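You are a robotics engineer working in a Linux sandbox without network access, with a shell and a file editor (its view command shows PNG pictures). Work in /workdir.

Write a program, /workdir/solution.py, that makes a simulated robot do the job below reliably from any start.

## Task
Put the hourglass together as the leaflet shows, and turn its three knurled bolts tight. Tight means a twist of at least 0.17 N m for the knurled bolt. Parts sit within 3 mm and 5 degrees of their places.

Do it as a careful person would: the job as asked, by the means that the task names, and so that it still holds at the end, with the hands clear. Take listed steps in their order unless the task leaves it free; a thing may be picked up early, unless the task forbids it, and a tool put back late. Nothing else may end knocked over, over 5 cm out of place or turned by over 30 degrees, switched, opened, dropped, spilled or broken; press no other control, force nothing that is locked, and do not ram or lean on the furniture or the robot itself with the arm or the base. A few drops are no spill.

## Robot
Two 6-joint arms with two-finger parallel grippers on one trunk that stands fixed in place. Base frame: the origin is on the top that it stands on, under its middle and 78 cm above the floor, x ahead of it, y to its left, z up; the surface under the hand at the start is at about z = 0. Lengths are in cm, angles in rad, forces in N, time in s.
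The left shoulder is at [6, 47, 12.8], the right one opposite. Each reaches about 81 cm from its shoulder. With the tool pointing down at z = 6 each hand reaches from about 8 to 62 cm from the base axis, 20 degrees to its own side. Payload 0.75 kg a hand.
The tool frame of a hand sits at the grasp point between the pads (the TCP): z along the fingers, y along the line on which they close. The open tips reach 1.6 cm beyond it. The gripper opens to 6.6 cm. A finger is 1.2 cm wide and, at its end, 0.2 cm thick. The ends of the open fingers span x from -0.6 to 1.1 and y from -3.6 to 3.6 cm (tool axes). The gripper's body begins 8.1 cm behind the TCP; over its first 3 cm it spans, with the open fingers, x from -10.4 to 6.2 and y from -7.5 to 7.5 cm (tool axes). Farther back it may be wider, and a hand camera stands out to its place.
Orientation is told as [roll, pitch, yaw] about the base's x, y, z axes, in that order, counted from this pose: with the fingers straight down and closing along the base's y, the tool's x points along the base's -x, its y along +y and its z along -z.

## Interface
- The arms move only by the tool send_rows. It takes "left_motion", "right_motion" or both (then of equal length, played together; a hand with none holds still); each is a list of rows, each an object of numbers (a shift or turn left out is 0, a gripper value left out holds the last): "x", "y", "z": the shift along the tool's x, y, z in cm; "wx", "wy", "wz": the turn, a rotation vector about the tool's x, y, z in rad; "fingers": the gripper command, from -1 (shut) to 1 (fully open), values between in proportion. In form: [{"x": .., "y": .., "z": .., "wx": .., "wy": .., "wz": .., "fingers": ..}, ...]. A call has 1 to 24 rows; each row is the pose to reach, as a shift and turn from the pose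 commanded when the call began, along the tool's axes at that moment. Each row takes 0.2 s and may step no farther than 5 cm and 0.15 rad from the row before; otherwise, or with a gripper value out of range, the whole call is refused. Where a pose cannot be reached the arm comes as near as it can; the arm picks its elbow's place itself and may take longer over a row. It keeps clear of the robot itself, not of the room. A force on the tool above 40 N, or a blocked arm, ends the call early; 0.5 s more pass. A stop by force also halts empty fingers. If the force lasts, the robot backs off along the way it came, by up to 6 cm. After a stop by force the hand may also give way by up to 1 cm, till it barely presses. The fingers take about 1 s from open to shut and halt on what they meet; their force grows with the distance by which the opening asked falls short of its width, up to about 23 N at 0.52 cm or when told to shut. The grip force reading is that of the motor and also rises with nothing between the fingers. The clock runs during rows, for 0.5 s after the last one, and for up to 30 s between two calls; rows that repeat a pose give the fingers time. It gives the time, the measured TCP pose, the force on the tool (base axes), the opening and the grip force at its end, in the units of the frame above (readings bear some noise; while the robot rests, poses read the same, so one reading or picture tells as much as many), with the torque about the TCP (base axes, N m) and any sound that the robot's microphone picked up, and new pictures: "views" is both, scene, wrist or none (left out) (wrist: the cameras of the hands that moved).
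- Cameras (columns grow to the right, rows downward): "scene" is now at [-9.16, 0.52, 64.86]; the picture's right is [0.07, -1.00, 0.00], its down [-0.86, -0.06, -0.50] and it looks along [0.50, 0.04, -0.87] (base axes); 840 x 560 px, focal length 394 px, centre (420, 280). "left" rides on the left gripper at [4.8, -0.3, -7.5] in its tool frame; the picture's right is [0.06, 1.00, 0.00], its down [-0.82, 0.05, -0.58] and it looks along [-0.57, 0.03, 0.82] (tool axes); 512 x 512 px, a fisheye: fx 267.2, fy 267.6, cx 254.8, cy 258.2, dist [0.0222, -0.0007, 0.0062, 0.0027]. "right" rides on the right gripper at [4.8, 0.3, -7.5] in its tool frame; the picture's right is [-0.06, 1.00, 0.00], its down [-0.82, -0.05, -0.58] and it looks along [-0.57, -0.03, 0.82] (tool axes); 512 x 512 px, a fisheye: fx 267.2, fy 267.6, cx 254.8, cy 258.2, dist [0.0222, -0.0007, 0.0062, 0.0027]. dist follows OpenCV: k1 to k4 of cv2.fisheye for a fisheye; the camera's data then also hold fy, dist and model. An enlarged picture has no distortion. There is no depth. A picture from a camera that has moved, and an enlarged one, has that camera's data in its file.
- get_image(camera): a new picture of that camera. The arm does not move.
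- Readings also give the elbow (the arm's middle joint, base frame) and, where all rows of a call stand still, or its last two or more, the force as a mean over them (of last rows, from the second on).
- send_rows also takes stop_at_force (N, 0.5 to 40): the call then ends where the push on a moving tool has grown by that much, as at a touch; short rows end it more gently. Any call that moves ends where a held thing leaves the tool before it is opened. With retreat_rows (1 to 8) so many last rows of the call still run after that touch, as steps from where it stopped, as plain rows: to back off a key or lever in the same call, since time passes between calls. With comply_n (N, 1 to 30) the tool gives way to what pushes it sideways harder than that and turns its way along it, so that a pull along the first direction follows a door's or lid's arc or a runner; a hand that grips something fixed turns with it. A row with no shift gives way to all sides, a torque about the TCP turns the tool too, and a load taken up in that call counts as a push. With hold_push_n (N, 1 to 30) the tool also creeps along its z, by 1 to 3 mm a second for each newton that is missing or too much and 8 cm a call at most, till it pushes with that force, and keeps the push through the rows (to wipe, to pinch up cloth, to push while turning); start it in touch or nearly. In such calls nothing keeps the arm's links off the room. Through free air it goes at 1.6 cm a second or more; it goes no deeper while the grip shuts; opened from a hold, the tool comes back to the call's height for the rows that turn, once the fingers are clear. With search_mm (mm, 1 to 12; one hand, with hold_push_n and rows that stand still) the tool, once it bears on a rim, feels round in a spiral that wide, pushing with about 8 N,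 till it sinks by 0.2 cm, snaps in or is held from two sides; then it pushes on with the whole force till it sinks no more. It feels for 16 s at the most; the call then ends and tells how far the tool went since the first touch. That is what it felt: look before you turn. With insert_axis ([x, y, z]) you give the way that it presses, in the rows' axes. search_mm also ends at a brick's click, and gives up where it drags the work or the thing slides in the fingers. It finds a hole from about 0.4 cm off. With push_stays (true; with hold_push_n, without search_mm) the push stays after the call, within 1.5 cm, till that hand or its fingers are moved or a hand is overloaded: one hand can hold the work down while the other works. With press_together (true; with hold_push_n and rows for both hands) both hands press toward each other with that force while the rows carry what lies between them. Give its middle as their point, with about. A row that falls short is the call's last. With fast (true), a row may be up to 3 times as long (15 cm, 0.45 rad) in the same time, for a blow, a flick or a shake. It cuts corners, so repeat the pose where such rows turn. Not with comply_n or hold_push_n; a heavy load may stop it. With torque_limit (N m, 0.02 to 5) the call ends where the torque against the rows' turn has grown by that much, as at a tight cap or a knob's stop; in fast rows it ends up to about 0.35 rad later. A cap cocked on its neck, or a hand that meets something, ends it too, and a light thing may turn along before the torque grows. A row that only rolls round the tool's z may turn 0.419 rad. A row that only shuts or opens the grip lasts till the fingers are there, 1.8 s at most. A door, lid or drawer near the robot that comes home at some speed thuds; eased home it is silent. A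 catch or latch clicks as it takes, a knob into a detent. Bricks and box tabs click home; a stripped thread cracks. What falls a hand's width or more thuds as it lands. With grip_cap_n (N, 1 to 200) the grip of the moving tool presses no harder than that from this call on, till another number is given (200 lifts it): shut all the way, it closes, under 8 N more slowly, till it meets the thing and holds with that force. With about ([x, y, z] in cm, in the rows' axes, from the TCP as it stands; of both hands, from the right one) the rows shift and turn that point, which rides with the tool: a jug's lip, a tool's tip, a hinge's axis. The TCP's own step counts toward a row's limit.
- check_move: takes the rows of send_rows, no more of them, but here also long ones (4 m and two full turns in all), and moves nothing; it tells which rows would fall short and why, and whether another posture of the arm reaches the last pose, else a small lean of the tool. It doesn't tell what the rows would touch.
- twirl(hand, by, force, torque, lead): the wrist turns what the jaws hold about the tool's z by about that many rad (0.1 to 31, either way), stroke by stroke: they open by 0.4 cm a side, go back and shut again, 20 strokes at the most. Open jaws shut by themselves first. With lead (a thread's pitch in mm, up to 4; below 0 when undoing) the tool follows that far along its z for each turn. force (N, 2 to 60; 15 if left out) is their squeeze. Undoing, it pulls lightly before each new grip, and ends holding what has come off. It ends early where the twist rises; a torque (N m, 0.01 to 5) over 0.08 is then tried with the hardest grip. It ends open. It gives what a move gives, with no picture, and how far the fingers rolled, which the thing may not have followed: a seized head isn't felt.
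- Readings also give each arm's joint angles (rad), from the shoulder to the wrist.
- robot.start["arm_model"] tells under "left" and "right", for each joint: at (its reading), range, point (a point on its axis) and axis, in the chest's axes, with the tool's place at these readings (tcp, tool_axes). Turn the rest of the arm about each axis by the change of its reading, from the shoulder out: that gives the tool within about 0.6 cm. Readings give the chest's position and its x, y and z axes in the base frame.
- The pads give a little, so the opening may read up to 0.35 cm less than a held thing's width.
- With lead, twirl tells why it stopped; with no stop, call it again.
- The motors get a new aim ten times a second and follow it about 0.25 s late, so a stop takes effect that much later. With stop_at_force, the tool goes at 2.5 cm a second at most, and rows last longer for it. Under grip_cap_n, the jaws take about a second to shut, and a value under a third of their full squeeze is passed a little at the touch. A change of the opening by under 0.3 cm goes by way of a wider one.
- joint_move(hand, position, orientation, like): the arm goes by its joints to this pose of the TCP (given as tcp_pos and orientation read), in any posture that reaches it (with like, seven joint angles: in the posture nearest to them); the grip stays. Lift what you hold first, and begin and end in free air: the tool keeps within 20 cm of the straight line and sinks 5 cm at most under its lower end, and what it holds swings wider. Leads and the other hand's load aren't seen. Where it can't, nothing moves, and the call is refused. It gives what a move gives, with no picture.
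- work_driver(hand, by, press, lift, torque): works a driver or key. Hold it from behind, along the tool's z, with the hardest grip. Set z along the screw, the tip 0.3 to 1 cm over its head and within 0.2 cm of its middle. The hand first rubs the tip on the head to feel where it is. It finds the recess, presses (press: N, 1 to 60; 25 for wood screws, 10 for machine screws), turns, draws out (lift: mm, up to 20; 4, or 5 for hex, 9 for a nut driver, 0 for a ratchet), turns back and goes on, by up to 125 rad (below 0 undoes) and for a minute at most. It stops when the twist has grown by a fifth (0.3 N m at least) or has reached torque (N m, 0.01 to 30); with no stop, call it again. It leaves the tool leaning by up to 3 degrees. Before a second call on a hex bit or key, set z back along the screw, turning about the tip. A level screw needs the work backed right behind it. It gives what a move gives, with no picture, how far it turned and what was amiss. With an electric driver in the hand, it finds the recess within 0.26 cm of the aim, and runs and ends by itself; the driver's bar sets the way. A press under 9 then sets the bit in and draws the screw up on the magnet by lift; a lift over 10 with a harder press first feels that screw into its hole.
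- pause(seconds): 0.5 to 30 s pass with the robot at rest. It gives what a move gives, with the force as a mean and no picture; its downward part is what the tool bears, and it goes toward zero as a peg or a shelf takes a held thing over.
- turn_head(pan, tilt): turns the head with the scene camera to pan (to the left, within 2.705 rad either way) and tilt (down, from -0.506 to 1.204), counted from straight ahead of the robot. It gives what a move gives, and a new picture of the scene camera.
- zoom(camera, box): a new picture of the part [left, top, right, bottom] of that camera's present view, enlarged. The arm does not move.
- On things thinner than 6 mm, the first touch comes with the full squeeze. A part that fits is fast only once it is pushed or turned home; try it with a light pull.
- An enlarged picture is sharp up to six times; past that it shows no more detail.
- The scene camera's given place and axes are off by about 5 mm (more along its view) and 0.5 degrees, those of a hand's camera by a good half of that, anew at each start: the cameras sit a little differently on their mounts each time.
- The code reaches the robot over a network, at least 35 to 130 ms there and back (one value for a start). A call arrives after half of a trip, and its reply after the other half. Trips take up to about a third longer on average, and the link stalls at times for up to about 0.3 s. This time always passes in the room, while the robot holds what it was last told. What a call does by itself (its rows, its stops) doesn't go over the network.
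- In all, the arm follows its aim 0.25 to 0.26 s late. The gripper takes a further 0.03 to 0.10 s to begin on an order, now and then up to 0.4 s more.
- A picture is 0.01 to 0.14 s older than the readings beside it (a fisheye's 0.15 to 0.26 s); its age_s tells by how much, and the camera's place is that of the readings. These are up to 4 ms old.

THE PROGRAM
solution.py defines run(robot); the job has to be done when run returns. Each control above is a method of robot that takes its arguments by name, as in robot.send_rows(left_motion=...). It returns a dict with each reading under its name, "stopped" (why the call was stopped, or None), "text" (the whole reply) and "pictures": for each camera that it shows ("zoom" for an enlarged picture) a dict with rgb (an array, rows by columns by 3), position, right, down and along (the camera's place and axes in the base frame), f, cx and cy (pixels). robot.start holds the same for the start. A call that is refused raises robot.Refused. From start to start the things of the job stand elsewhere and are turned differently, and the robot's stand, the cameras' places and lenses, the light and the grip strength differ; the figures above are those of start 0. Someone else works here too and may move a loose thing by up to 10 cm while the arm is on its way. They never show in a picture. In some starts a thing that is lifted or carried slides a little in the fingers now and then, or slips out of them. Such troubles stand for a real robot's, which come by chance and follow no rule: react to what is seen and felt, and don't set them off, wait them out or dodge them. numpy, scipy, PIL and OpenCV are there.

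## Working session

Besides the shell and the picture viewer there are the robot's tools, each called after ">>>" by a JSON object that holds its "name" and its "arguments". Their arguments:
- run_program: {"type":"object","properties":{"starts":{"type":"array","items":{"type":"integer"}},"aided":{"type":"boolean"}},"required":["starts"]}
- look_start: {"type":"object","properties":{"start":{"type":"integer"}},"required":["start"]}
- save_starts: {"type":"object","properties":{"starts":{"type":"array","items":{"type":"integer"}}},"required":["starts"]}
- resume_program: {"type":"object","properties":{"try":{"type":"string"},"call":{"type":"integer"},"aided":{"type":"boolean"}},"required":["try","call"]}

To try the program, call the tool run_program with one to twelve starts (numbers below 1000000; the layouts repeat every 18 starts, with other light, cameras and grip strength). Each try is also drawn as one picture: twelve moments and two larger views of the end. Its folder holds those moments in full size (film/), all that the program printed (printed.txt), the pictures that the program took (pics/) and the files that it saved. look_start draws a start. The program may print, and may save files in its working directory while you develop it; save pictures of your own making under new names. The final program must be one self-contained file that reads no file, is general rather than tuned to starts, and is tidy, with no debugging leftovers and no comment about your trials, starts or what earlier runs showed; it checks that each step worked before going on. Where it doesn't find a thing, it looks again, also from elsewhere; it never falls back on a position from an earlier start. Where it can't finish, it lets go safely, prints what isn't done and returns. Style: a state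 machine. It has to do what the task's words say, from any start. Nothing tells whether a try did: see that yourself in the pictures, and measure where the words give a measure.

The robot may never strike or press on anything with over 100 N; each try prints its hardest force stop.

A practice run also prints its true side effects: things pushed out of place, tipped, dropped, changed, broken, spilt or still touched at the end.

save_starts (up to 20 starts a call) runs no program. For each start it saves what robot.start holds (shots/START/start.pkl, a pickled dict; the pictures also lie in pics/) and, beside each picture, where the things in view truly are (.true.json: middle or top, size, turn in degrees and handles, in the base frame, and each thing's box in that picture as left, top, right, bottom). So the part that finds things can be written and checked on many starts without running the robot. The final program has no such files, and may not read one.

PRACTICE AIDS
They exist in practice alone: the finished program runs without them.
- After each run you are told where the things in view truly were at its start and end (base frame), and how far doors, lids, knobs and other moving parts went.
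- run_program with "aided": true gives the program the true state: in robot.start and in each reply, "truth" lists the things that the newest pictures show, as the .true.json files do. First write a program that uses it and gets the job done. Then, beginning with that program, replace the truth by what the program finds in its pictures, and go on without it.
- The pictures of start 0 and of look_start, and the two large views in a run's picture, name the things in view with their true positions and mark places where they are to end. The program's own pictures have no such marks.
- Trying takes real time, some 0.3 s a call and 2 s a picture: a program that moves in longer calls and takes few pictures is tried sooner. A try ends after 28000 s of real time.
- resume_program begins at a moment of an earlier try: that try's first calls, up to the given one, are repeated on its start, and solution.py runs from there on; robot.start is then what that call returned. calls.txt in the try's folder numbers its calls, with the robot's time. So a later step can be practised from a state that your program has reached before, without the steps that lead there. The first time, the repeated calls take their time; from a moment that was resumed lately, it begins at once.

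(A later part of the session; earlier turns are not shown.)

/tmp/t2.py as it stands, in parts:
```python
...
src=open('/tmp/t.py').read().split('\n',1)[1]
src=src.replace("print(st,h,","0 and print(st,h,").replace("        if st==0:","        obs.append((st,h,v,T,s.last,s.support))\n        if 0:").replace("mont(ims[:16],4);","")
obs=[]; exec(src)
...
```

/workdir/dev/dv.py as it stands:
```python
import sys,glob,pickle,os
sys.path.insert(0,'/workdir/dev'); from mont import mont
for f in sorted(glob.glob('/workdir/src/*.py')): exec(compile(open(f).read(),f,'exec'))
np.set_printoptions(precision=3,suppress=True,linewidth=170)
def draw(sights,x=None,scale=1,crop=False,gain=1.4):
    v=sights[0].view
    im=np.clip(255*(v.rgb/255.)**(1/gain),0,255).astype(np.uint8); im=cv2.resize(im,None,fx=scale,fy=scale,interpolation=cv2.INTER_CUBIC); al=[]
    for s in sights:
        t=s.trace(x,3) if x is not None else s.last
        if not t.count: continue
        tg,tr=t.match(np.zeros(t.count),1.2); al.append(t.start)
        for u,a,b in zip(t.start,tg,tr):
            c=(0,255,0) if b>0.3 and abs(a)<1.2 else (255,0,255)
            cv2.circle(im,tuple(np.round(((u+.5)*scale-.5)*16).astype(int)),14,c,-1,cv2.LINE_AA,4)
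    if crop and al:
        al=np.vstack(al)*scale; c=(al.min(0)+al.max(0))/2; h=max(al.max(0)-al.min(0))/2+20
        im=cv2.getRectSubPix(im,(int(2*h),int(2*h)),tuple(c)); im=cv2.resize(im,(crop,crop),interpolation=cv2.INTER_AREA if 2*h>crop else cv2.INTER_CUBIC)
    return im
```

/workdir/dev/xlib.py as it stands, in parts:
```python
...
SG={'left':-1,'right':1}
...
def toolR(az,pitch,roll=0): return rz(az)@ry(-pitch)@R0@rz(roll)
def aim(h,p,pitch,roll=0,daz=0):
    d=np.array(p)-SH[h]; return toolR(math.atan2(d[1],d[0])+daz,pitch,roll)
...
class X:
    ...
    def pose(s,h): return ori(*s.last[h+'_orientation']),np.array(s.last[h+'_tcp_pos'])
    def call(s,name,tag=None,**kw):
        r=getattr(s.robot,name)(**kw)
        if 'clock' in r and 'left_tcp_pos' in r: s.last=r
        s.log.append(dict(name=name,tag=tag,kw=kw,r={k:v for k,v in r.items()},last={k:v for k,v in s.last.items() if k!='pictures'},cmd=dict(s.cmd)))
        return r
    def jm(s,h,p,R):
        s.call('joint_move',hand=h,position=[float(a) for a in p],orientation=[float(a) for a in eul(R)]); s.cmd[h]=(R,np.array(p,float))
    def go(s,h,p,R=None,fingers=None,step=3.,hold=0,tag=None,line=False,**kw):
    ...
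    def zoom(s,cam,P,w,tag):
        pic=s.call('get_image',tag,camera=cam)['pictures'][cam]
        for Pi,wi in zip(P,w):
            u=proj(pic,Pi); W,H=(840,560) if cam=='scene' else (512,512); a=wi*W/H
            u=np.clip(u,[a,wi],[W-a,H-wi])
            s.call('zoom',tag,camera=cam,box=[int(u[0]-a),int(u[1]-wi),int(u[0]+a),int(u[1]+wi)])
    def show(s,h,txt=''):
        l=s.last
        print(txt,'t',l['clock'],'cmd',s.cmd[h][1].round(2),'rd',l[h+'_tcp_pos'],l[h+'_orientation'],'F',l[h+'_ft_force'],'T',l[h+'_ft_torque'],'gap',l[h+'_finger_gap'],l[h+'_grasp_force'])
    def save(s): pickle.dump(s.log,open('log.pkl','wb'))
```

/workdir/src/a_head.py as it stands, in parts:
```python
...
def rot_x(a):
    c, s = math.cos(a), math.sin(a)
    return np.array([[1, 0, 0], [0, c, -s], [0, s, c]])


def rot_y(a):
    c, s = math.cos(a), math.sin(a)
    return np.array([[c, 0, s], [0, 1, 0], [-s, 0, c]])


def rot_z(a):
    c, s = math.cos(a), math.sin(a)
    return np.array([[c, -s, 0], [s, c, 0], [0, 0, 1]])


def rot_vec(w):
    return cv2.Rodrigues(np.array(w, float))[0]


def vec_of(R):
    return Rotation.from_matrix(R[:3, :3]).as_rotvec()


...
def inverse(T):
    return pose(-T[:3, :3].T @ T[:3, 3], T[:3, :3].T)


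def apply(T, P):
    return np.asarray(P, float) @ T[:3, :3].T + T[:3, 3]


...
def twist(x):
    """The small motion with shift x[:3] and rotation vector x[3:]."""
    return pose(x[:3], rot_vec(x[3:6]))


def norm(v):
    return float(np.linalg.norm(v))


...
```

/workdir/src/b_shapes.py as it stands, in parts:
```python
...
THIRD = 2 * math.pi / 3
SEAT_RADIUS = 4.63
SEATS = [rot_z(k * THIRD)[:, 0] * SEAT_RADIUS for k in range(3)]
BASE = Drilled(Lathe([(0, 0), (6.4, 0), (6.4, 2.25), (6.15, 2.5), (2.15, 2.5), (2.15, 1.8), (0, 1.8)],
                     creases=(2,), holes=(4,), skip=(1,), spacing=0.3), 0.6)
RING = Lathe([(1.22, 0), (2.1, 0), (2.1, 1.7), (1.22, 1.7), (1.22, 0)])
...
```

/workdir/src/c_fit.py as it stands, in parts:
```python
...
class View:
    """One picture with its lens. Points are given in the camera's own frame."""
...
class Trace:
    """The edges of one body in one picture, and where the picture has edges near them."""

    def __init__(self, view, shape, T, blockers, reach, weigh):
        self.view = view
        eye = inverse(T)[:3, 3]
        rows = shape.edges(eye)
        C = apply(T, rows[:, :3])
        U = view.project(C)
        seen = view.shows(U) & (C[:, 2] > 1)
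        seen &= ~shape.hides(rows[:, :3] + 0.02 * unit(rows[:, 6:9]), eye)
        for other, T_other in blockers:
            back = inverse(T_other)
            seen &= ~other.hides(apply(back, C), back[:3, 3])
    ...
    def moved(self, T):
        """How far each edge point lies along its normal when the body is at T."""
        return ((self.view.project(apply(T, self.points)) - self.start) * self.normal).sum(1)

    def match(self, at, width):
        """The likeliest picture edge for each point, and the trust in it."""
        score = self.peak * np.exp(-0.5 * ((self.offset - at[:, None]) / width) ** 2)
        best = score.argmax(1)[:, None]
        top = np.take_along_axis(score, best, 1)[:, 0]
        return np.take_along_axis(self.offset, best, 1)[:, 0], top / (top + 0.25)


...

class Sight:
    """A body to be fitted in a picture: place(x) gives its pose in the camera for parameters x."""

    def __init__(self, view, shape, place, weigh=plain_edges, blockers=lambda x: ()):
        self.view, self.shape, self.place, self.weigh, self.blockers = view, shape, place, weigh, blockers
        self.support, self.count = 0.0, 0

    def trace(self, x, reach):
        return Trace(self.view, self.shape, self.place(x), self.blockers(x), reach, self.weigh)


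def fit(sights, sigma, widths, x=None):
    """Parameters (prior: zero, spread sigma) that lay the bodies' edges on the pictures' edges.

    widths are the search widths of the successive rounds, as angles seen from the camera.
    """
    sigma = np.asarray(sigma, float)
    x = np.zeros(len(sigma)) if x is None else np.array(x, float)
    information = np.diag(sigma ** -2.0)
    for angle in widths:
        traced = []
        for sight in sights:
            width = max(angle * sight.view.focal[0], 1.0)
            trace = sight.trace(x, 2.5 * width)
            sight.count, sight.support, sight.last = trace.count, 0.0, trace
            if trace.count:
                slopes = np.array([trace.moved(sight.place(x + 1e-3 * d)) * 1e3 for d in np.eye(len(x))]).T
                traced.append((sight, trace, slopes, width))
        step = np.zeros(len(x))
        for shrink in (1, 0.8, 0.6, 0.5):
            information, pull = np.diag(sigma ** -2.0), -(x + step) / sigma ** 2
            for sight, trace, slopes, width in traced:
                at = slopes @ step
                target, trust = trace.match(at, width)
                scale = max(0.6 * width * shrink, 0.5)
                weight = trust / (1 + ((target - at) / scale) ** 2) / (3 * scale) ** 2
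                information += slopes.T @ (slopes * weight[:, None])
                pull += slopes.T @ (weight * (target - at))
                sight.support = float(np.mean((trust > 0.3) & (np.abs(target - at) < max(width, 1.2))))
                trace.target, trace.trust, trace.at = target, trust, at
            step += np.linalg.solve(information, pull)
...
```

```bash
cd /workdir; sed -i 's/replace("mont(ims\[:16\],4);","")/replace("mont(ims[:16],4); ","")/' /tmp/t2.py; time python3 /tmp/t2.py
```

```text
0 scene 0.969811320754717 [-0.344 -0.392  0.421] [ 0.268 -0.099 -0.801]
1 scene 0.9773584905660377 [-0.218  0.207 -0.241] [-0.453 -0.172 -0.427]
3 scene 0.9849056603773585 [-0.037 -0.532 -0.4  ] [ 0.236  0.267 -1.16 ]
8 scene 0.9849056603773585 [-0.079 -0.268  0.42 ] [-0.16  -0.132 -0.159]
scene 4 [-0.064 -0.    -0.021 -0.022 -0.012] 0.12195076240593639
wrist 30 [-0.066 -0.049 -0.024 -0.014 -0.034] 0.111892118648423
real	0m24.211s
user	0m26.402s
sys	0m0.761s
```

```bash
cd /workdir; sed -i 's/(6.4, 2.25), (6.15, 2.5), (2.15, 2.5), (2.15, 1.8)/(6.4, 2.19), (6.1, 2.5), (2.128, 2.5), (2.128, 1.8)/; s/spacing=0.3), 0.6)/spacing=0.3), 0.58)/; s/SEAT_RADIUS = 4.63/SEAT_RADIUS = 4.61/' src/b_shapes.py; python3 /tmp/t.py >/dev/null; cat > /tmp/t3.py <<'E'
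exec(open('/workdir/dev/dv.py').read())
X={}; exec(open('/workdir/dev/xlib.py').read(),X)
from scipy.optimize import least_squares
out=pickle.load(open('/tmp/err.pkl','rb'))
def FK(h,q):
    R,p=X['fk'](h,q); return pose(p,R)
def grav(h,q):
    J=[];
    for i in range(6):
        d=np.zeros(6); d[i]=1e-5; A,B=FK(h,q+d),FK(h,q); J.append((apply(A,[0,0,-11])-apply(B,[0,0,-11]))[2]/1e-5)
    return -np.array(J)
for model in ('tool','joints','joints+tool','joints+tool+flex'):
  print(model)
  for (st,h),D in out.items():
    D=[d for d in D if d[4]>.72]
    def pred(x,d):
        l=d[3]; T=pose(l[h+'_tcp_pos'],X['ori'](*l[h+'_orientation'])); q=X['ik'](h,T[:3,:3],T[:3,3]); M=inverse(T)@d[1]
        dq=x[:6]*('joints' in model)+x[18:24]*grav(h,q)/30*('flex' in model)
        return twist(np.r_[x[12:14],0,0,0,0])@FK(h,q+dq)@twist(x[6:12]*('tool' in model))@M
    def res(x,raw=False):
        r=[]
        for d in D:
            P=pred(x,d); E=d[2]@inverse(P); c=np.array(out[(st,h)][0][3]['truth'][0]['centre']) if 0 else np.array([28.5,-3,2.5])
            r.append(np.r_[(apply(E,c)-c)/.1,np.degrees(vec_of(E))/.3])
        if raw: return np.array(r)*[.1,.1,.1,.3,.3,.3]
        return np.r_[np.concatenate(r),x/np.r_[[.05]*6,[.5]*3,[.05]*3,.05,.05,1,1,1,1,[.05]*6]]
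    r=least_squares(res,np.zeros(24)); e=res(r.x,True)
    print(st,h,len(D),'rms',np.sqrt((e**2).mean(0)).round(2),*(['q',np.degrees(r.x[:6]).round(1),'t',r.x[6:9].round(1),np.degrees(r.x[9:12]).round(1)] if '+' in model else []),np.degrees(r.x[18:]).round(1) if 'flex' in model else '')
E
python3 /tmp/t3.py
```

```text
tool
0 right 11 rms [0.3  0.21 0.17 1.08 1.04 0.54] 
0 left 9 rms [0.51 0.51 0.29 1.95 1.26 2.  ] 
1 right 10 rms [0.37 0.37 0.26 1.77 1.88 0.83] 
1 left 10 rms [0.24 0.18 0.16 0.38 0.45 0.24] 
3 right 11 rms [0.3  0.19 0.2  0.98 1.16 0.62] 
3 left 7 rms [0.26 0.1  0.09 0.29 0.7  0.61] 
8 right 10 rms [0.16 0.16 0.08 0.63 0.45 0.3 ] 
8 left 10 rms [0.74 0.46 0.3  1.73 1.34 0.51] 
joints
0 right 11 rms [0.09 0.1  0.06 0.32 0.34 0.13] 
0 left 9 rms [0.07 0.05 0.05 0.45 0.32 0.26] 
1 right 10 rms [0.08 0.07 0.03 0.24 0.33 0.16] 
1 left 10 rms [0.07 0.1  0.1  0.4  0.27 0.18] 
3 right 11 rms [0.12 0.16 0.07 0.32 0.22 0.13] 
3 left 7 rms [0.08 0.1  0.04 0.19 0.25 0.14] 
8 right 10 rms [0.07 0.07 0.05 0.22 0.46 0.24] 
8 left 10 rms [0.06 0.06 0.05 0.5  0.35 0.17] 
joints+tool
0 right 11 rms [0.04 0.05 0.05 0.21 0.25 0.07] q [-0.5 -0.5  0.6  2.1 -1.  -1.1] t [0.1 0.  0.1] [-0.2 -0.5 -1.1] 
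0 left 9 rms [0.06 0.03 0.04 0.25 0.2  0.12] q [ 2.4  0.6 -0.5 -5.9 -1.1  0.8] t [ 0.  -0.3 -0.1] [-0.7 -0.1 -0.8] 
1 right 10 rms [0.05 0.05 0.03 0.18 0.27 0.07] q [-1.8  0.2 -0.6  3.1  2.7 -1.2] t [0. 0. 0.] [-0.3 -0.2 -1.2] 
1 left 10 rms [0.07 0.04 0.07 0.23 0.26 0.19] q [ 0.2  0.5 -0.1  0.5 -1.1  0.3] t [-0.1 -0.1 -0.3] [-0.4 -0.4 -0.3] 
3 right 11 rms [0.05 0.05 0.03 0.17 0.13 0.1 ] q [ 1.   0.2  0.2 -2.2 -1.1  0.7] t [ 0.1  0.3 -0.5] [ 0.1 -0.4  0.7] 
3 left 7 rms [0.02 0.04 0.02 0.15 0.19 0.1 ] q [ 0.4  0.3 -0.  -1.9  0.8  0.7] t [-0.   0.2 -0.5] [ 0.2  0.2 -0.7] 
8 right 10 rms [0.04 0.05 0.02 0.15 0.26 0.16] q [-0.6 -0.   0.1  0.9  0.8 -2.6] t [ 0.1 -0.2 -0.5] [-0.4 -0.4 -2.6] 
8 left 10 rms [0.04 0.06 0.08 0.29 0.34 0.17] q [-1.7  0.4 -0.7  0.5  4.2 -2.8] t [-0.  -0.  -0.4] [-0.2 -0.5  2.8] 
joints+tool+flex
0 right 11 rms [0.04 0.05 0.04 0.18 0.23 0.09] q [-0.5 -1.   0.8  2.1 -0.9 -1.1] t [0.  0.  0.3] [-0.2 -0.5 -1.1] [ 0.   0.3 -0.2  1.6  1.9  0. ]
0 left 9 rms [0.06 0.03 0.03 0.16 0.2  0.14] q [ 2.4  0.9 -1.3 -5.9 -1.   0.8] t [ 0.1 -0.3 -0.1] [-0.7 -0.2 -0.8] [ 0.  -0.1  0.2 -0.6  2.   0. ]
1 right 10 rms [0.05 0.04 0.02 0.19 0.26 0.07] q [-1.8  0.5 -1.   3.1  2.8 -1.2] t [0. 0. 0.] [-0.3 -0.3 -1.2] [-0.  -0.2  0.3  0.   0.3  0. ]
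1 left 10 rms [0.06 0.03 0.04 0.21 0.25 0.2 ] q [ 0.2 -0.3 -0.2  0.5 -1.   0.3] t [-0.1 -0.1 -0.2] [-0.4 -0.4 -0.3] [-0.   0.4 -0.1 -0.1  2.6  0. ]
3 right 11 rms [0.05 0.05 0.03 0.16 0.12 0.12] q [ 1.   0.2  0.2 -2.2 -1.   0.7] t [ 0.1  0.3 -0.5] [ 0.1 -0.4  0.7] [ 0.  -0.  -0.   1.   0.3  0. ]
3 left 7 rms [0.02 0.03 0.02 0.09 0.14 0.09] q [ 0.4  0.6 -0.6 -1.8  0.9  0.7] t [ 0.1  0.2 -0.5] [ 0.2  0.  -0.7] [ 0.  -0.   0.1 -0.3  2.4  0. ]
8 right 10 rms [0.04 0.04 0.02 0.14 0.25 0.17] q [-0.6 -0.1 -0.4  1.   0.9 -2.6] t [ 0.1 -0.2 -0.4] [-0.4 -0.5 -2.6] [0.  0.  0.4 0.9 0.5 0. ]
8 left 10 rms [0.03 0.05 0.03 0.29 0.32 0.17] q [-1.7  1.6 -1.1  0.5  4.3 -2.8] t [ 0.  -0.  -0.5] [-0.2 -0.5  2.8] [-0.  -0.5  0.  -1.2 -0.2  0. ]
```

```bash
cd /workdir
cat > dev/e4.py <<'E'
def run(robot):
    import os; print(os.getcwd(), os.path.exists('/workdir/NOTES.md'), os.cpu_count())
    x=X(robot)
    home={'left':[28,36,27],'right':[28,-36,27]}
    for h in home: x.jm(h,home[h],aim(h,home[h],0.2))
    B=np.array([28.3,-5.4,2.5])
    x.zoom('scene',[B],[46],'geo')
    for h in ('right','left'):
        x.go(h,[B[0]-3,B[1]-SG[h]*8,27],aim(h,B,0.6))
        for pitch,daz,back,z in [(0.4,0,3,21),(0.2,0,3,21),(0.7,0,14,21),(0.4,0.7,3,21),(0.4,-0.7,3,21),(0.4,0,10,27)]:
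            R=aim(h,B,pitch,0,daz); d=R[:,1]; f=np.array([d[1],-d[0],0]); p=np.array([B[0],B[1],z])-f*back
            if x.go(h,p,R,hold=1) is None: continue
            x.call('get_image','err',camera=h)
        x.go(h,home[h],aim(h,home[h],0.2))
    P=np.array([24,-8,24.])
    x.go('right',P,toolR(np.pi/2,0.),hold=2)
    for g in (1,0.27,-0.1,-0.45,-1):
        x.go('right',P,fingers=g,hold=6); x.show('right',f'g {g}'); x.call('get_image','own',camera='right')
    x.go('left',[22,10,27],toolR(-np.pi/2,0.95)); x.go('left',[24,8,26],hold=2)
    for az in (np.pi/2,np.pi,0.):
      for g in (-1,1):
        x.go('right',P,toolR(az,0.),fingers=g,hold=6); x.zoom('left',[P+[0,0,7],P+[0,0,1]],[150,55],'side')
    x.save()
E
cat dev/xlib.py dev/e4.py > solution.py
cat > src/d_belief.py <<'E'

# ---------------------------------------------------------------------------- the belief about the world

class Belief:
    """One joint Gaussian over the errors of the cameras, of the arms and of the parts' poses."""

    def __init__(self):
        self.slots, self.mean, self.cov = {}, np.zeros(0), np.zeros((0, 0))

    def renew(self, name, sigma, keep=0.0):
        """Forgets all but the share keep of what is known about a block, whose spread is sigma."""
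        sigma = np.asarray(sigma, float)
        if name not in self.slots:
            self.slots[name] = np.arange(len(self.mean), len(self.mean) + len(sigma))
            self.mean, self.cov = np.pad(self.mean, (0, len(sigma))), np.pad(self.cov, (0, len(sigma)))
        i = self.slots[name]
        self.mean[i] *= keep
        self.cov[i] *= keep
        self.cov[:, i] *= keep
        self.cov[i, i] += (1 - keep ** 2) * sigma ** 2

    def loosen(self, name, sigma):
        i = self.slots[name]
        self.cov[i, i] += np.asarray(sigma, float) ** 2

    def get(self, name, x=None):
        return (self.mean if x is None else x)[self.slots[name]]


class Part:
    """A rigid part that lies on the table, sits on another part or is held by an arm."""

    def __init__(self, belief, name, kind):
        self.belief, self.name, self.kind = belief, name, kind
        self.parent, self.anchor, self.offset = None, np.eye(4), np.eye(4)
        self.known = self.fitted = False

    def put(self, T, sigma, parent=None, pivot=(0, 0, 0)):
        """Sets the pose in the world; its errors are shifts and turns about the pivot, in the part's axes."""
        self.parent, self.known = parent, True
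        self.anchor, self.offset = T @ pose(pivot), pose(-np.asarray(pivot, float))
        if parent is not None:
            self.anchor = inverse(parent.at()) @ self.anchor
        self.belief.renew(self.name, sigma)

    def at(self, x=None):
        T = self.anchor @ twist(self.belief.get(self.name, x)) @ self.offset
        return T if self.parent is None else self.parent.at(x) @ T

    def blocks(self):
        return [self.name] + (self.parent.blocks() if self.parent is not None else [])

    def middle(self):
        return apply(self.at(), UP * self.kind.shape.height / 2)


class SceneCamera:
    name = "scene"

    def __init__(self, belief, picture):
        self.belief, self.whole = belief, View(picture)
        belief.renew("scene", [0.5, 0.5, 0.8, 0.01, 0.01, 0.01])

    def at(self, x=None):
        return self.whole.given @ twist(self.belief.get("scene", x))

    def blocks(self):
        return ["scene"]


class HandCamera:
    def __init__(self, belief, arm, picture):
        self.belief, self.arm, self.whole, self.name = belief, arm, View(picture), arm.side
        self.mount = inverse(arm.forward(arm.q)) @ self.whole.given
        belief.renew(arm.side + " camera", [0.3, 0.3, 0.45, 0.006, 0.006, 0.006])

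    def at(self, x=None):
        return self.arm.at(x) @ self.mount @ twist(self.belief.get(self.name + " camera", x))

    def blocks(self):
        return self.arm.blocks() + [self.name + " camera"]

E
cat > src/e_arm.py <<'E'

# ---------------------------------------------------------------------------- the arms

TOOL_DOWN = np.diag([-1.0, 1.0, -1.0])
TOOL_AHEAD = np.array([[0, 0, 1.0], [0, 1, 0], [-1, 0, 0]])
UPPER_ARM, FOREARM, HAND_LENGTH = np.array([6.0, 0, 30.0]), 30.0, 20.0
JOINTS = [0, 1, 3, 4, 5, 6]
PLAY = np.array([1.2, 1.2, 1.5, 2.5, 2.5, 2.5]) * 1e-3


def tool_axes(azimuth, pitch):
    """The fingers point down, raised by pitch toward the azimuth, and close along a level line."""
    return rot_z(azimuth) @ rot_y(-pitch) @ TOOL_DOWN


class Linkage:
    """The kinematics of one arm: as its motors read it, and corrected by the belief."""

    def __init__(self, belief, side, start):
        self.belief, self.side, self.sign = belief, side, 1 if side == "right" else -1
        model = start["arm_model"][side]
        self.shoulder = np.round(np.add(model["point"][1], start["chest position"]), 1)
        self.low, self.high = np.array(model["range"])[JOINTS].T
        self.q = np.array(start[side + "_joint angles"])[JOINTS]
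        self.read(start)
        belief.renew(side + " zero", [0.025, 0.01, 0.012, 0.05, 0.04, 0.04])
        belief.renew(side + " flex", [0.005, 0.005, 0.02, 0.025])
        belief.renew(side + " play", PLAY)

    def read(self, reply):
        R = Rotation.from_euler("xyz", reply[self.side + "_orientation"]).as_matrix() @ TOOL_DOWN
        rough = np.array(reply[self.side + "_joint angles"])[JOINTS]
        q = self.solve(pose(reply[self.side + "_tcp_pos"], R), rough)
        self.q = q if q is not None and np.abs(q - rough).max() < 0.02 else rough
        self.gap = reply[self.side + "_finger_gap"]
        self.squeeze = reply[self.side + "_grasp_force"]
        self.force = np.array(reply[self.side + "_ft_force"])

    def links(self, q):
        """Elbow, wrist and tool pose for these joint angles."""
        A = rot_z(self.sign * q[0]) @ rot_y(q[1])
        B = A @ rot_y(q[2] - math.pi / 2)
        C = B @ rot_x(self.sign * q[3]) @ rot_y(q[4]) @ rot_x(self.sign * q[5])
        elbow = self.shoulder + A @ UPPER_ARM
        wrist = elbow + FOREARM * B[:, 0]
        return elbow, wrist, pose(wrist + HAND_LENGTH * C[:, 0], C @ TOOL_AHEAD)

    def forward(self, q):
        return self.links(q)[2]

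    def solve(self, T, like=None):
        """Joint angles for a tool pose, elbow up; the wrist is flipped only if like has it so."""
        w = T[:3, 3] - HAND_LENGTH * T[:3, 2] - self.shoulder
        azimuth, out, upper = math.atan2(w[1], w[0]), math.hypot(w[0], w[1]), norm(UPPER_ARM)
        c = (upper ** 2 + w @ w - FOREARM ** 2) / (2 * upper * norm(w))
        if abs(c) > 1:
            return None
        raised = math.atan2(w[2], out) + math.acos(c)
        slope = math.atan2(w[2] - upper * math.sin(raised), out - upper * math.cos(raised))
        shoulder = math.pi / 2 - raised - math.atan2(UPPER_ARM[0], UPPER_ARM[2])
        M = (rot_z(azimuth) @ rot_y(-slope)).T @ T[:3, :3] @ TOOL_AHEAD.T
        s = -1 if like is not None and like[4] < 0 else 1
        return np.array([self.sign * azimuth, shoulder, math.pi / 2 - shoulder - slope,
                         self.sign * math.atan2(s * M[1, 0], -s * M[2, 0]),
                         s * math.acos(np.clip(M[0, 0], -1, 1)),
                         self.sign * math.atan2(s * M[0, 1], s * M[0, 2])])

    def error(self, q, x=None):
        """How far the joints truly stand from these readings: zero offsets, sag and play."""
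        elbow, wrist, T = self.links(q)
        load = T[:3, 3] - 11 * T[:3, 2]
        across, along = rot_z(self.sign * q[0])[:, 1], (wrist - elbow) / FOREARM
        bend = rot_vec(along * self.sign * q[3]) @ across
        arms = [(across, load - self.shoulder), (across, load - elbow),
                (self.sign * along, load - wrist), (bend, load - wrist)]
        levers = np.array([a[1] * r[0] - a[0] * r[1] for a, r in arms]) / FOREARM
        error = self.belief.get(self.side + " zero", x) + self.belief.get(self.side + " play", x)
        error[1:5] += levers * self.belief.get(self.side + " flex", x)
        return error

    def at(self, x=None):
        return self.forward(self.q + self.error(self.q, x))

    def blocks(self):
        return [self.side + name for name in (" zero", " flex", " play")]

    def joints_for(self, T):
        """The readings at which the tool truly stands at T, or None if that is beyond the arm."""
        q = self.solve(T)
        return None if q is None else q - self.error(q)

    def leeway(self, q):
        """The least angle that any joint has left before a stop or a stretched-out posture."""
        if q is None:
            return -1.0
        return min((q - self.low).min(), (self.high - q).min(), q[4] - 0.15, q[2] - 0.3)

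E
python3 - <<'E'
s=open('/workdir/src/c_fit.py').read()
a=s.index("class Sight")
s=s[:a]+'''class Sight:
    """One part in one picture, as a function of the belief's state and of a small error of its own."""

    OWN_ERROR = np.array([0.012, 0.012, 0.02, 0.002, 0.002, 0.002])

    def __init__(self, view, camera, part, blockers):
        self.view, self.camera, self.part, self.blockers = view, camera, part, blockers
        self.own, self.support, self.count = np.zeros(6), 0.0, 0
        belief, self.pivot = part.belief, pose(UP * part.kind.shape.height / 2)
        back = inverse(self.place(belief.mean) @ self.pivot)
        self.chain = np.zeros((6, len(belief.mean)))
        for name in set(camera.blocks() + part.blocks()):
            for i in belief.slots[name]:
                x = belief.mean.copy()
                x[i] += 1e-4
                D = back @ self.place(x) @ self.pivot
                self.chain[:, i] = np.array([*D[:3, 3], D[2, 1], D[0, 2], D[1, 0]]) * 1e4

    def place(self, x):
        return inverse(self.camera.at(x)) @ self.nudged(self.part.at(x), self.own)

    def nudged(self, T, d):
        return T @ self.pivot @ twist(d) @ inverse(self.pivot)

    def trace(self, x, reach):
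        T, back = self.place(x), inverse(self.camera.at(x))
        blockers = [(shape, back @ place(x)) for shape, place in self.blockers]
        trace = Trace(self.view, self.part.kind, T, blockers, reach)
        if trace.count:
            trace.slopes = np.array([trace.moved(self.nudged(T, 1e-3 * d)) * 1e3 for d in np.eye(6)]).T
        return trace


def fit(belief, sights, widths, x):
    """The state that lays the parts' edges on the pictures' edges, its covariance and its surprise.

    widths are the search widths of the successive rounds, as angles seen from the camera.
    """
    size, x = len(x), x.copy()
    prior = np.zeros((size + 6 * len(sights),) * 2)
    prior[:size, :size] = np.linalg.inv(belief.cov)
    prior[size:, size:] = np.diag(np.tile(Sight.OWN_ERROR ** -2.0, len(sights)))
    for angle in widths:
        traced = []
        for k, sight in enumerate(sights):
            width = max(angle * sight.view.focal[0], 1.0)
            trace = sight.trace(x, 2.5 * width)
            sight.count, sight.support = trace.count, 0.0
            if trace.count:
                traced.append((sight, trace, width, np.c_[sight.chain, np.eye(6, 6 * len(sights), 6 * k)]))
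        away = np.concatenate([x - belief.mean] + [sight.own for sight in sights])
        step = np.zeros(len(away))
        for shrink in (1, 0.8, 0.6, 0.5):
            information, pull = prior.copy(), -prior @ (away + step)
            for sight, trace, width, chain in traced:
                at = trace.slopes @ (chain @ step)
                target, trust = trace.match(at, width)
                scale = max(0.6 * width * shrink, 0.5)
                weight = trust / (1 + ((target - at) / scale) ** 2) / (2 * scale) ** 2
                information += chain.T @ (trace.slopes.T @ (trace.slopes * weight[:, None])) @ chain
                pull += chain.T @ (trace.slopes.T @ (weight * (target - at)))
                sight.support = float(np.mean((trust > 0.3) & (np.abs(target - at) < max(width, 1.3))))
            step += np.linalg.solve(information, pull)
        x += step[:size]
        for k, sight in enumerate(sights):
            sight.own = sight.own + step[size + 6 * k:size + 6 * k + 6]
    away += step
    return x, np.linalg.inv(information)[:size, :size], math.sqrt(away @ prior @ away)

'''
s=s.replace("def __init__(self, view, shape, T, blockers, reach, weigh):\n        self.view = view\n","def __init__(self, view, kind, T, blockers, reach):\n        self.view, shape, weigh = view, kind.shape, kind.weigh\n")
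open('/workdir/src/c_fit.py','w').write(s)
E
```

```text
(no output)
```

>>> {"name": "run_program", "arguments": {"starts": [0], "aided": true}}

```text
start 0: the program ran to its end; ended at 112 s after 73 calls; force stops 0; side effects: none; picture: runs/006_start0/film.png
truly, at the start (base frame, cm): hourglass base middle [28.3, -5.4, 1.3], turned -87.0 degrees; dark cork ring middle [8.9, 7.6, 0.9], turned -57.0 degrees; dark cork ring middle [38.9, 26.8, 0.9], turned -47.0 degrees; sand glass middle [16.8, 27.3, 5.6], turned -3.0 degrees; walnut pillar middle [28.7, 18.1, 8.2], turned -86.0 degrees; walnut pillar middle [34.6, 18.5, 8.2], turned -86.0 degrees; walnut pillar middle [40.6, 18.9, 8.2], turned -86.0 degrees; three-armed top plate middle [45.0, -10.7, 0.6], turned -49.0 degrees; knurled bolt middle [21.6, -27.3, 8.5], turned -74.0 degrees; knurled bolt middle [27.3, -25.7, 8.5], turned -74.0 degrees; knurled bolt middle [33.1, -24.1, 8.5], turned -74.0 degrees; bolt block middle [27.2, -25.7, 2.0], turned -74.0 degrees; peg board middle [34.9, 14.5, 2.0], turned -86.0 degrees; rolled green yoga mat middle [52.5, -38.8, 6.1], its own corners [[83.0, -35.7, 5.6], [22.0, -35.7, 5.5], [22.0, -50.2, 6.1], [83.0, -50.2, 6.2]], 11% lying open; leaflet middle [67.4, -4.1, 13.3], turned -82.0 degrees
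truly, at the end (base frame, cm): hourglass base middle [28.3, -5.4, 1.3], turned -87.0 degrees; dark cork ring middle [8.9, 7.6, 0.9], turned -57.0 degrees; sand glass middle [16.8, 27.3, 5.6], turned -3.0 degrees; walnut pillar middle [28.7, 18.1, 8.2], turned -86.0 degrees; walnut pillar middle [34.6, 18.5, 8.2], turned -86.0 degrees; walnut pillar middle [40.6, 18.9, 8.2], turned -86.0 degrees; three-armed top plate middle [45.0, -10.7, 0.6], turned -49.0 degrees; knurled bolt middle [21.6, -27.3, 8.5], turned -74.0 degrees; knurled bolt middle [27.3, -25.7, 8.5], turned -74.0 degrees; knurled bolt middle [33.1, -24.1, 8.5], turned -74.0 degrees; peg board middle [34.9, 14.5, 2.0], turned -86.0 degrees; bolt block middle [27.2, -25.7, 2.0], turned -74.0 degrees
/workdir/runs/006_start0 True 2
g 1 t 71.9 cmd [24. -8. 24.] rd [23.95, -7.84, 23.16] [0.005, 0.014, 1.566] F [-1.8, -3.5, -2.1] T [0.07, 0.02, 0.0] gap 6.6 0.1
g 0.27 t 74.3 cmd [24. -8. 24.] rd [23.85, -7.82, 23.17] [0.004, 0.016, 1.571] F [-0.9, -0.2, 0.4] T [-0.06, 0.05, -0.01] gap 4.2 0.0
g -0.1 t 76.6 cmd [24. -8. 24.] rd [23.85, -7.8, 23.15] [0.004, 0.016, 1.571] F [-0.2, -0.1, 0.3] T [-0.05, 0.03, 0.02] gap 2.99 0.1
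g -0.45 t 78.9 cmd [24. -8. 24.] rd [23.86, -7.77, 23.14] [0.004, 0.014, 1.571] F [-0.3, -0.2, -0.2] T [-0.06, 0.05, -0.01] gap 1.78 0.1
g -1 t 81.2 cmd [24. -8. 24.] rd [23.86, -7.77, 23.14] [0.004, 0.014, 1.571] F [0.1, -0.6, -0.6] T [-0.06, 0.08, 0.03] gap 0.01 18.4
```

```bash
cd /workdir; ls -la . src dev runs; wc -l src/*
```

```text
.:
total 44
drwxr-xr-x  8 agent agent 4096 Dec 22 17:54 .
drwxr-xr-x 22 root  root  4096 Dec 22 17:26 ..
drwxr-xr-x  2 agent agent 4096 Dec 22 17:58 dev
drwxr-xr-x  2 agent agent 4096 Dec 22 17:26 pics
drwxr-xr-x 10 agent agent 4096 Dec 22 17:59 runs
drwxr-xr-x 20 agent agent 4096 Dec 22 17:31 shots
-rw-r--r--  1 agent agent 5815 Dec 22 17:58 solution.py
drwxr-xr-x  2 agent agent 4096 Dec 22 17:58 src
drwxr-xr-x  3 agent agent 4096 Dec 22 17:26 start0

dev:
total 48
drwxr-xr-x 2 agent agent 4096 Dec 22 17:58 .
drwxr-xr-x 8 agent agent 4096 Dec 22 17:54 ..
-rw-r--r-- 1 agent agent 1107 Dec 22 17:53 dv.py
-rw-r--r-- 1 agent agent 1738 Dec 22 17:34 e1.py
-rw-r--r-- 1 agent agent 3343 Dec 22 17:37 e2.py
-rw-r--r-- 1 agent agent 1946 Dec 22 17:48 e3.py
-rw-r--r-- 1 agent agent 1219 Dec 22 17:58 e4.py
-rw-r--r-- 1 agent agent  646 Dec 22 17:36 mont.py
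-rw-r--r-- 1 agent agent 1094 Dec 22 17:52 rect.py
-rw-r--r-- 1 agent agent 1348 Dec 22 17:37 xkin.py
-rw-r--r-- 1 agent agent 4596 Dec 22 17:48 xlib.py

runs:
total 40
drwxr-xr-x 10 agent agent 4096 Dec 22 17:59 .
drwxr-xr-x  8 agent agent 4096 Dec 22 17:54 ..
drwxr-xr-x  4 agent agent 4096 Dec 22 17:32 002_start0
drwxr-xr-x  4 agent agent 4096 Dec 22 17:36 003_start0
drwxr-xr-x  4 agent agent 4096 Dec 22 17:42 004_start0
drwxr-xr-x  4 agent agent 4096 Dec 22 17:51 005_start0
drwxr-xr-x  4 agent agent 4096 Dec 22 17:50 005_start1
drwxr-xr-x  4 agent agent 4096 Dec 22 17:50 005_start3
drwxr-xr-x  4 agent agent 4096 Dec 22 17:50 005_start8
drwxr-xr-x  4 agent agent 4096 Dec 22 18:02 006_start0

src:
total 44
drwxr-xr-x 2 agent agent 4096 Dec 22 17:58 .
drwxr-xr-x 8 agent agent 4096 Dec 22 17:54 ..
-rw-r--r-- 1 agent agent 2056 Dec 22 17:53 a_head.py
-rw-r--r-- 1 agent agent 7443 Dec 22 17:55 b_shapes.py
-rw-r--r-- 1 agent agent 8462 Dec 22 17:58 c_fit.py
-rw-r--r-- 1 agent agent 3118 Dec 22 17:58 d_belief.py
-rw-r--r-- 1 agent agent 4737 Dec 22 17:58 e_arm.py
   91 src/a_head.py
  154 src/b_shapes.py
  179 src/c_fit.py
   82 src/d_belief.py
   97 src/e_arm.py
  603 total
```

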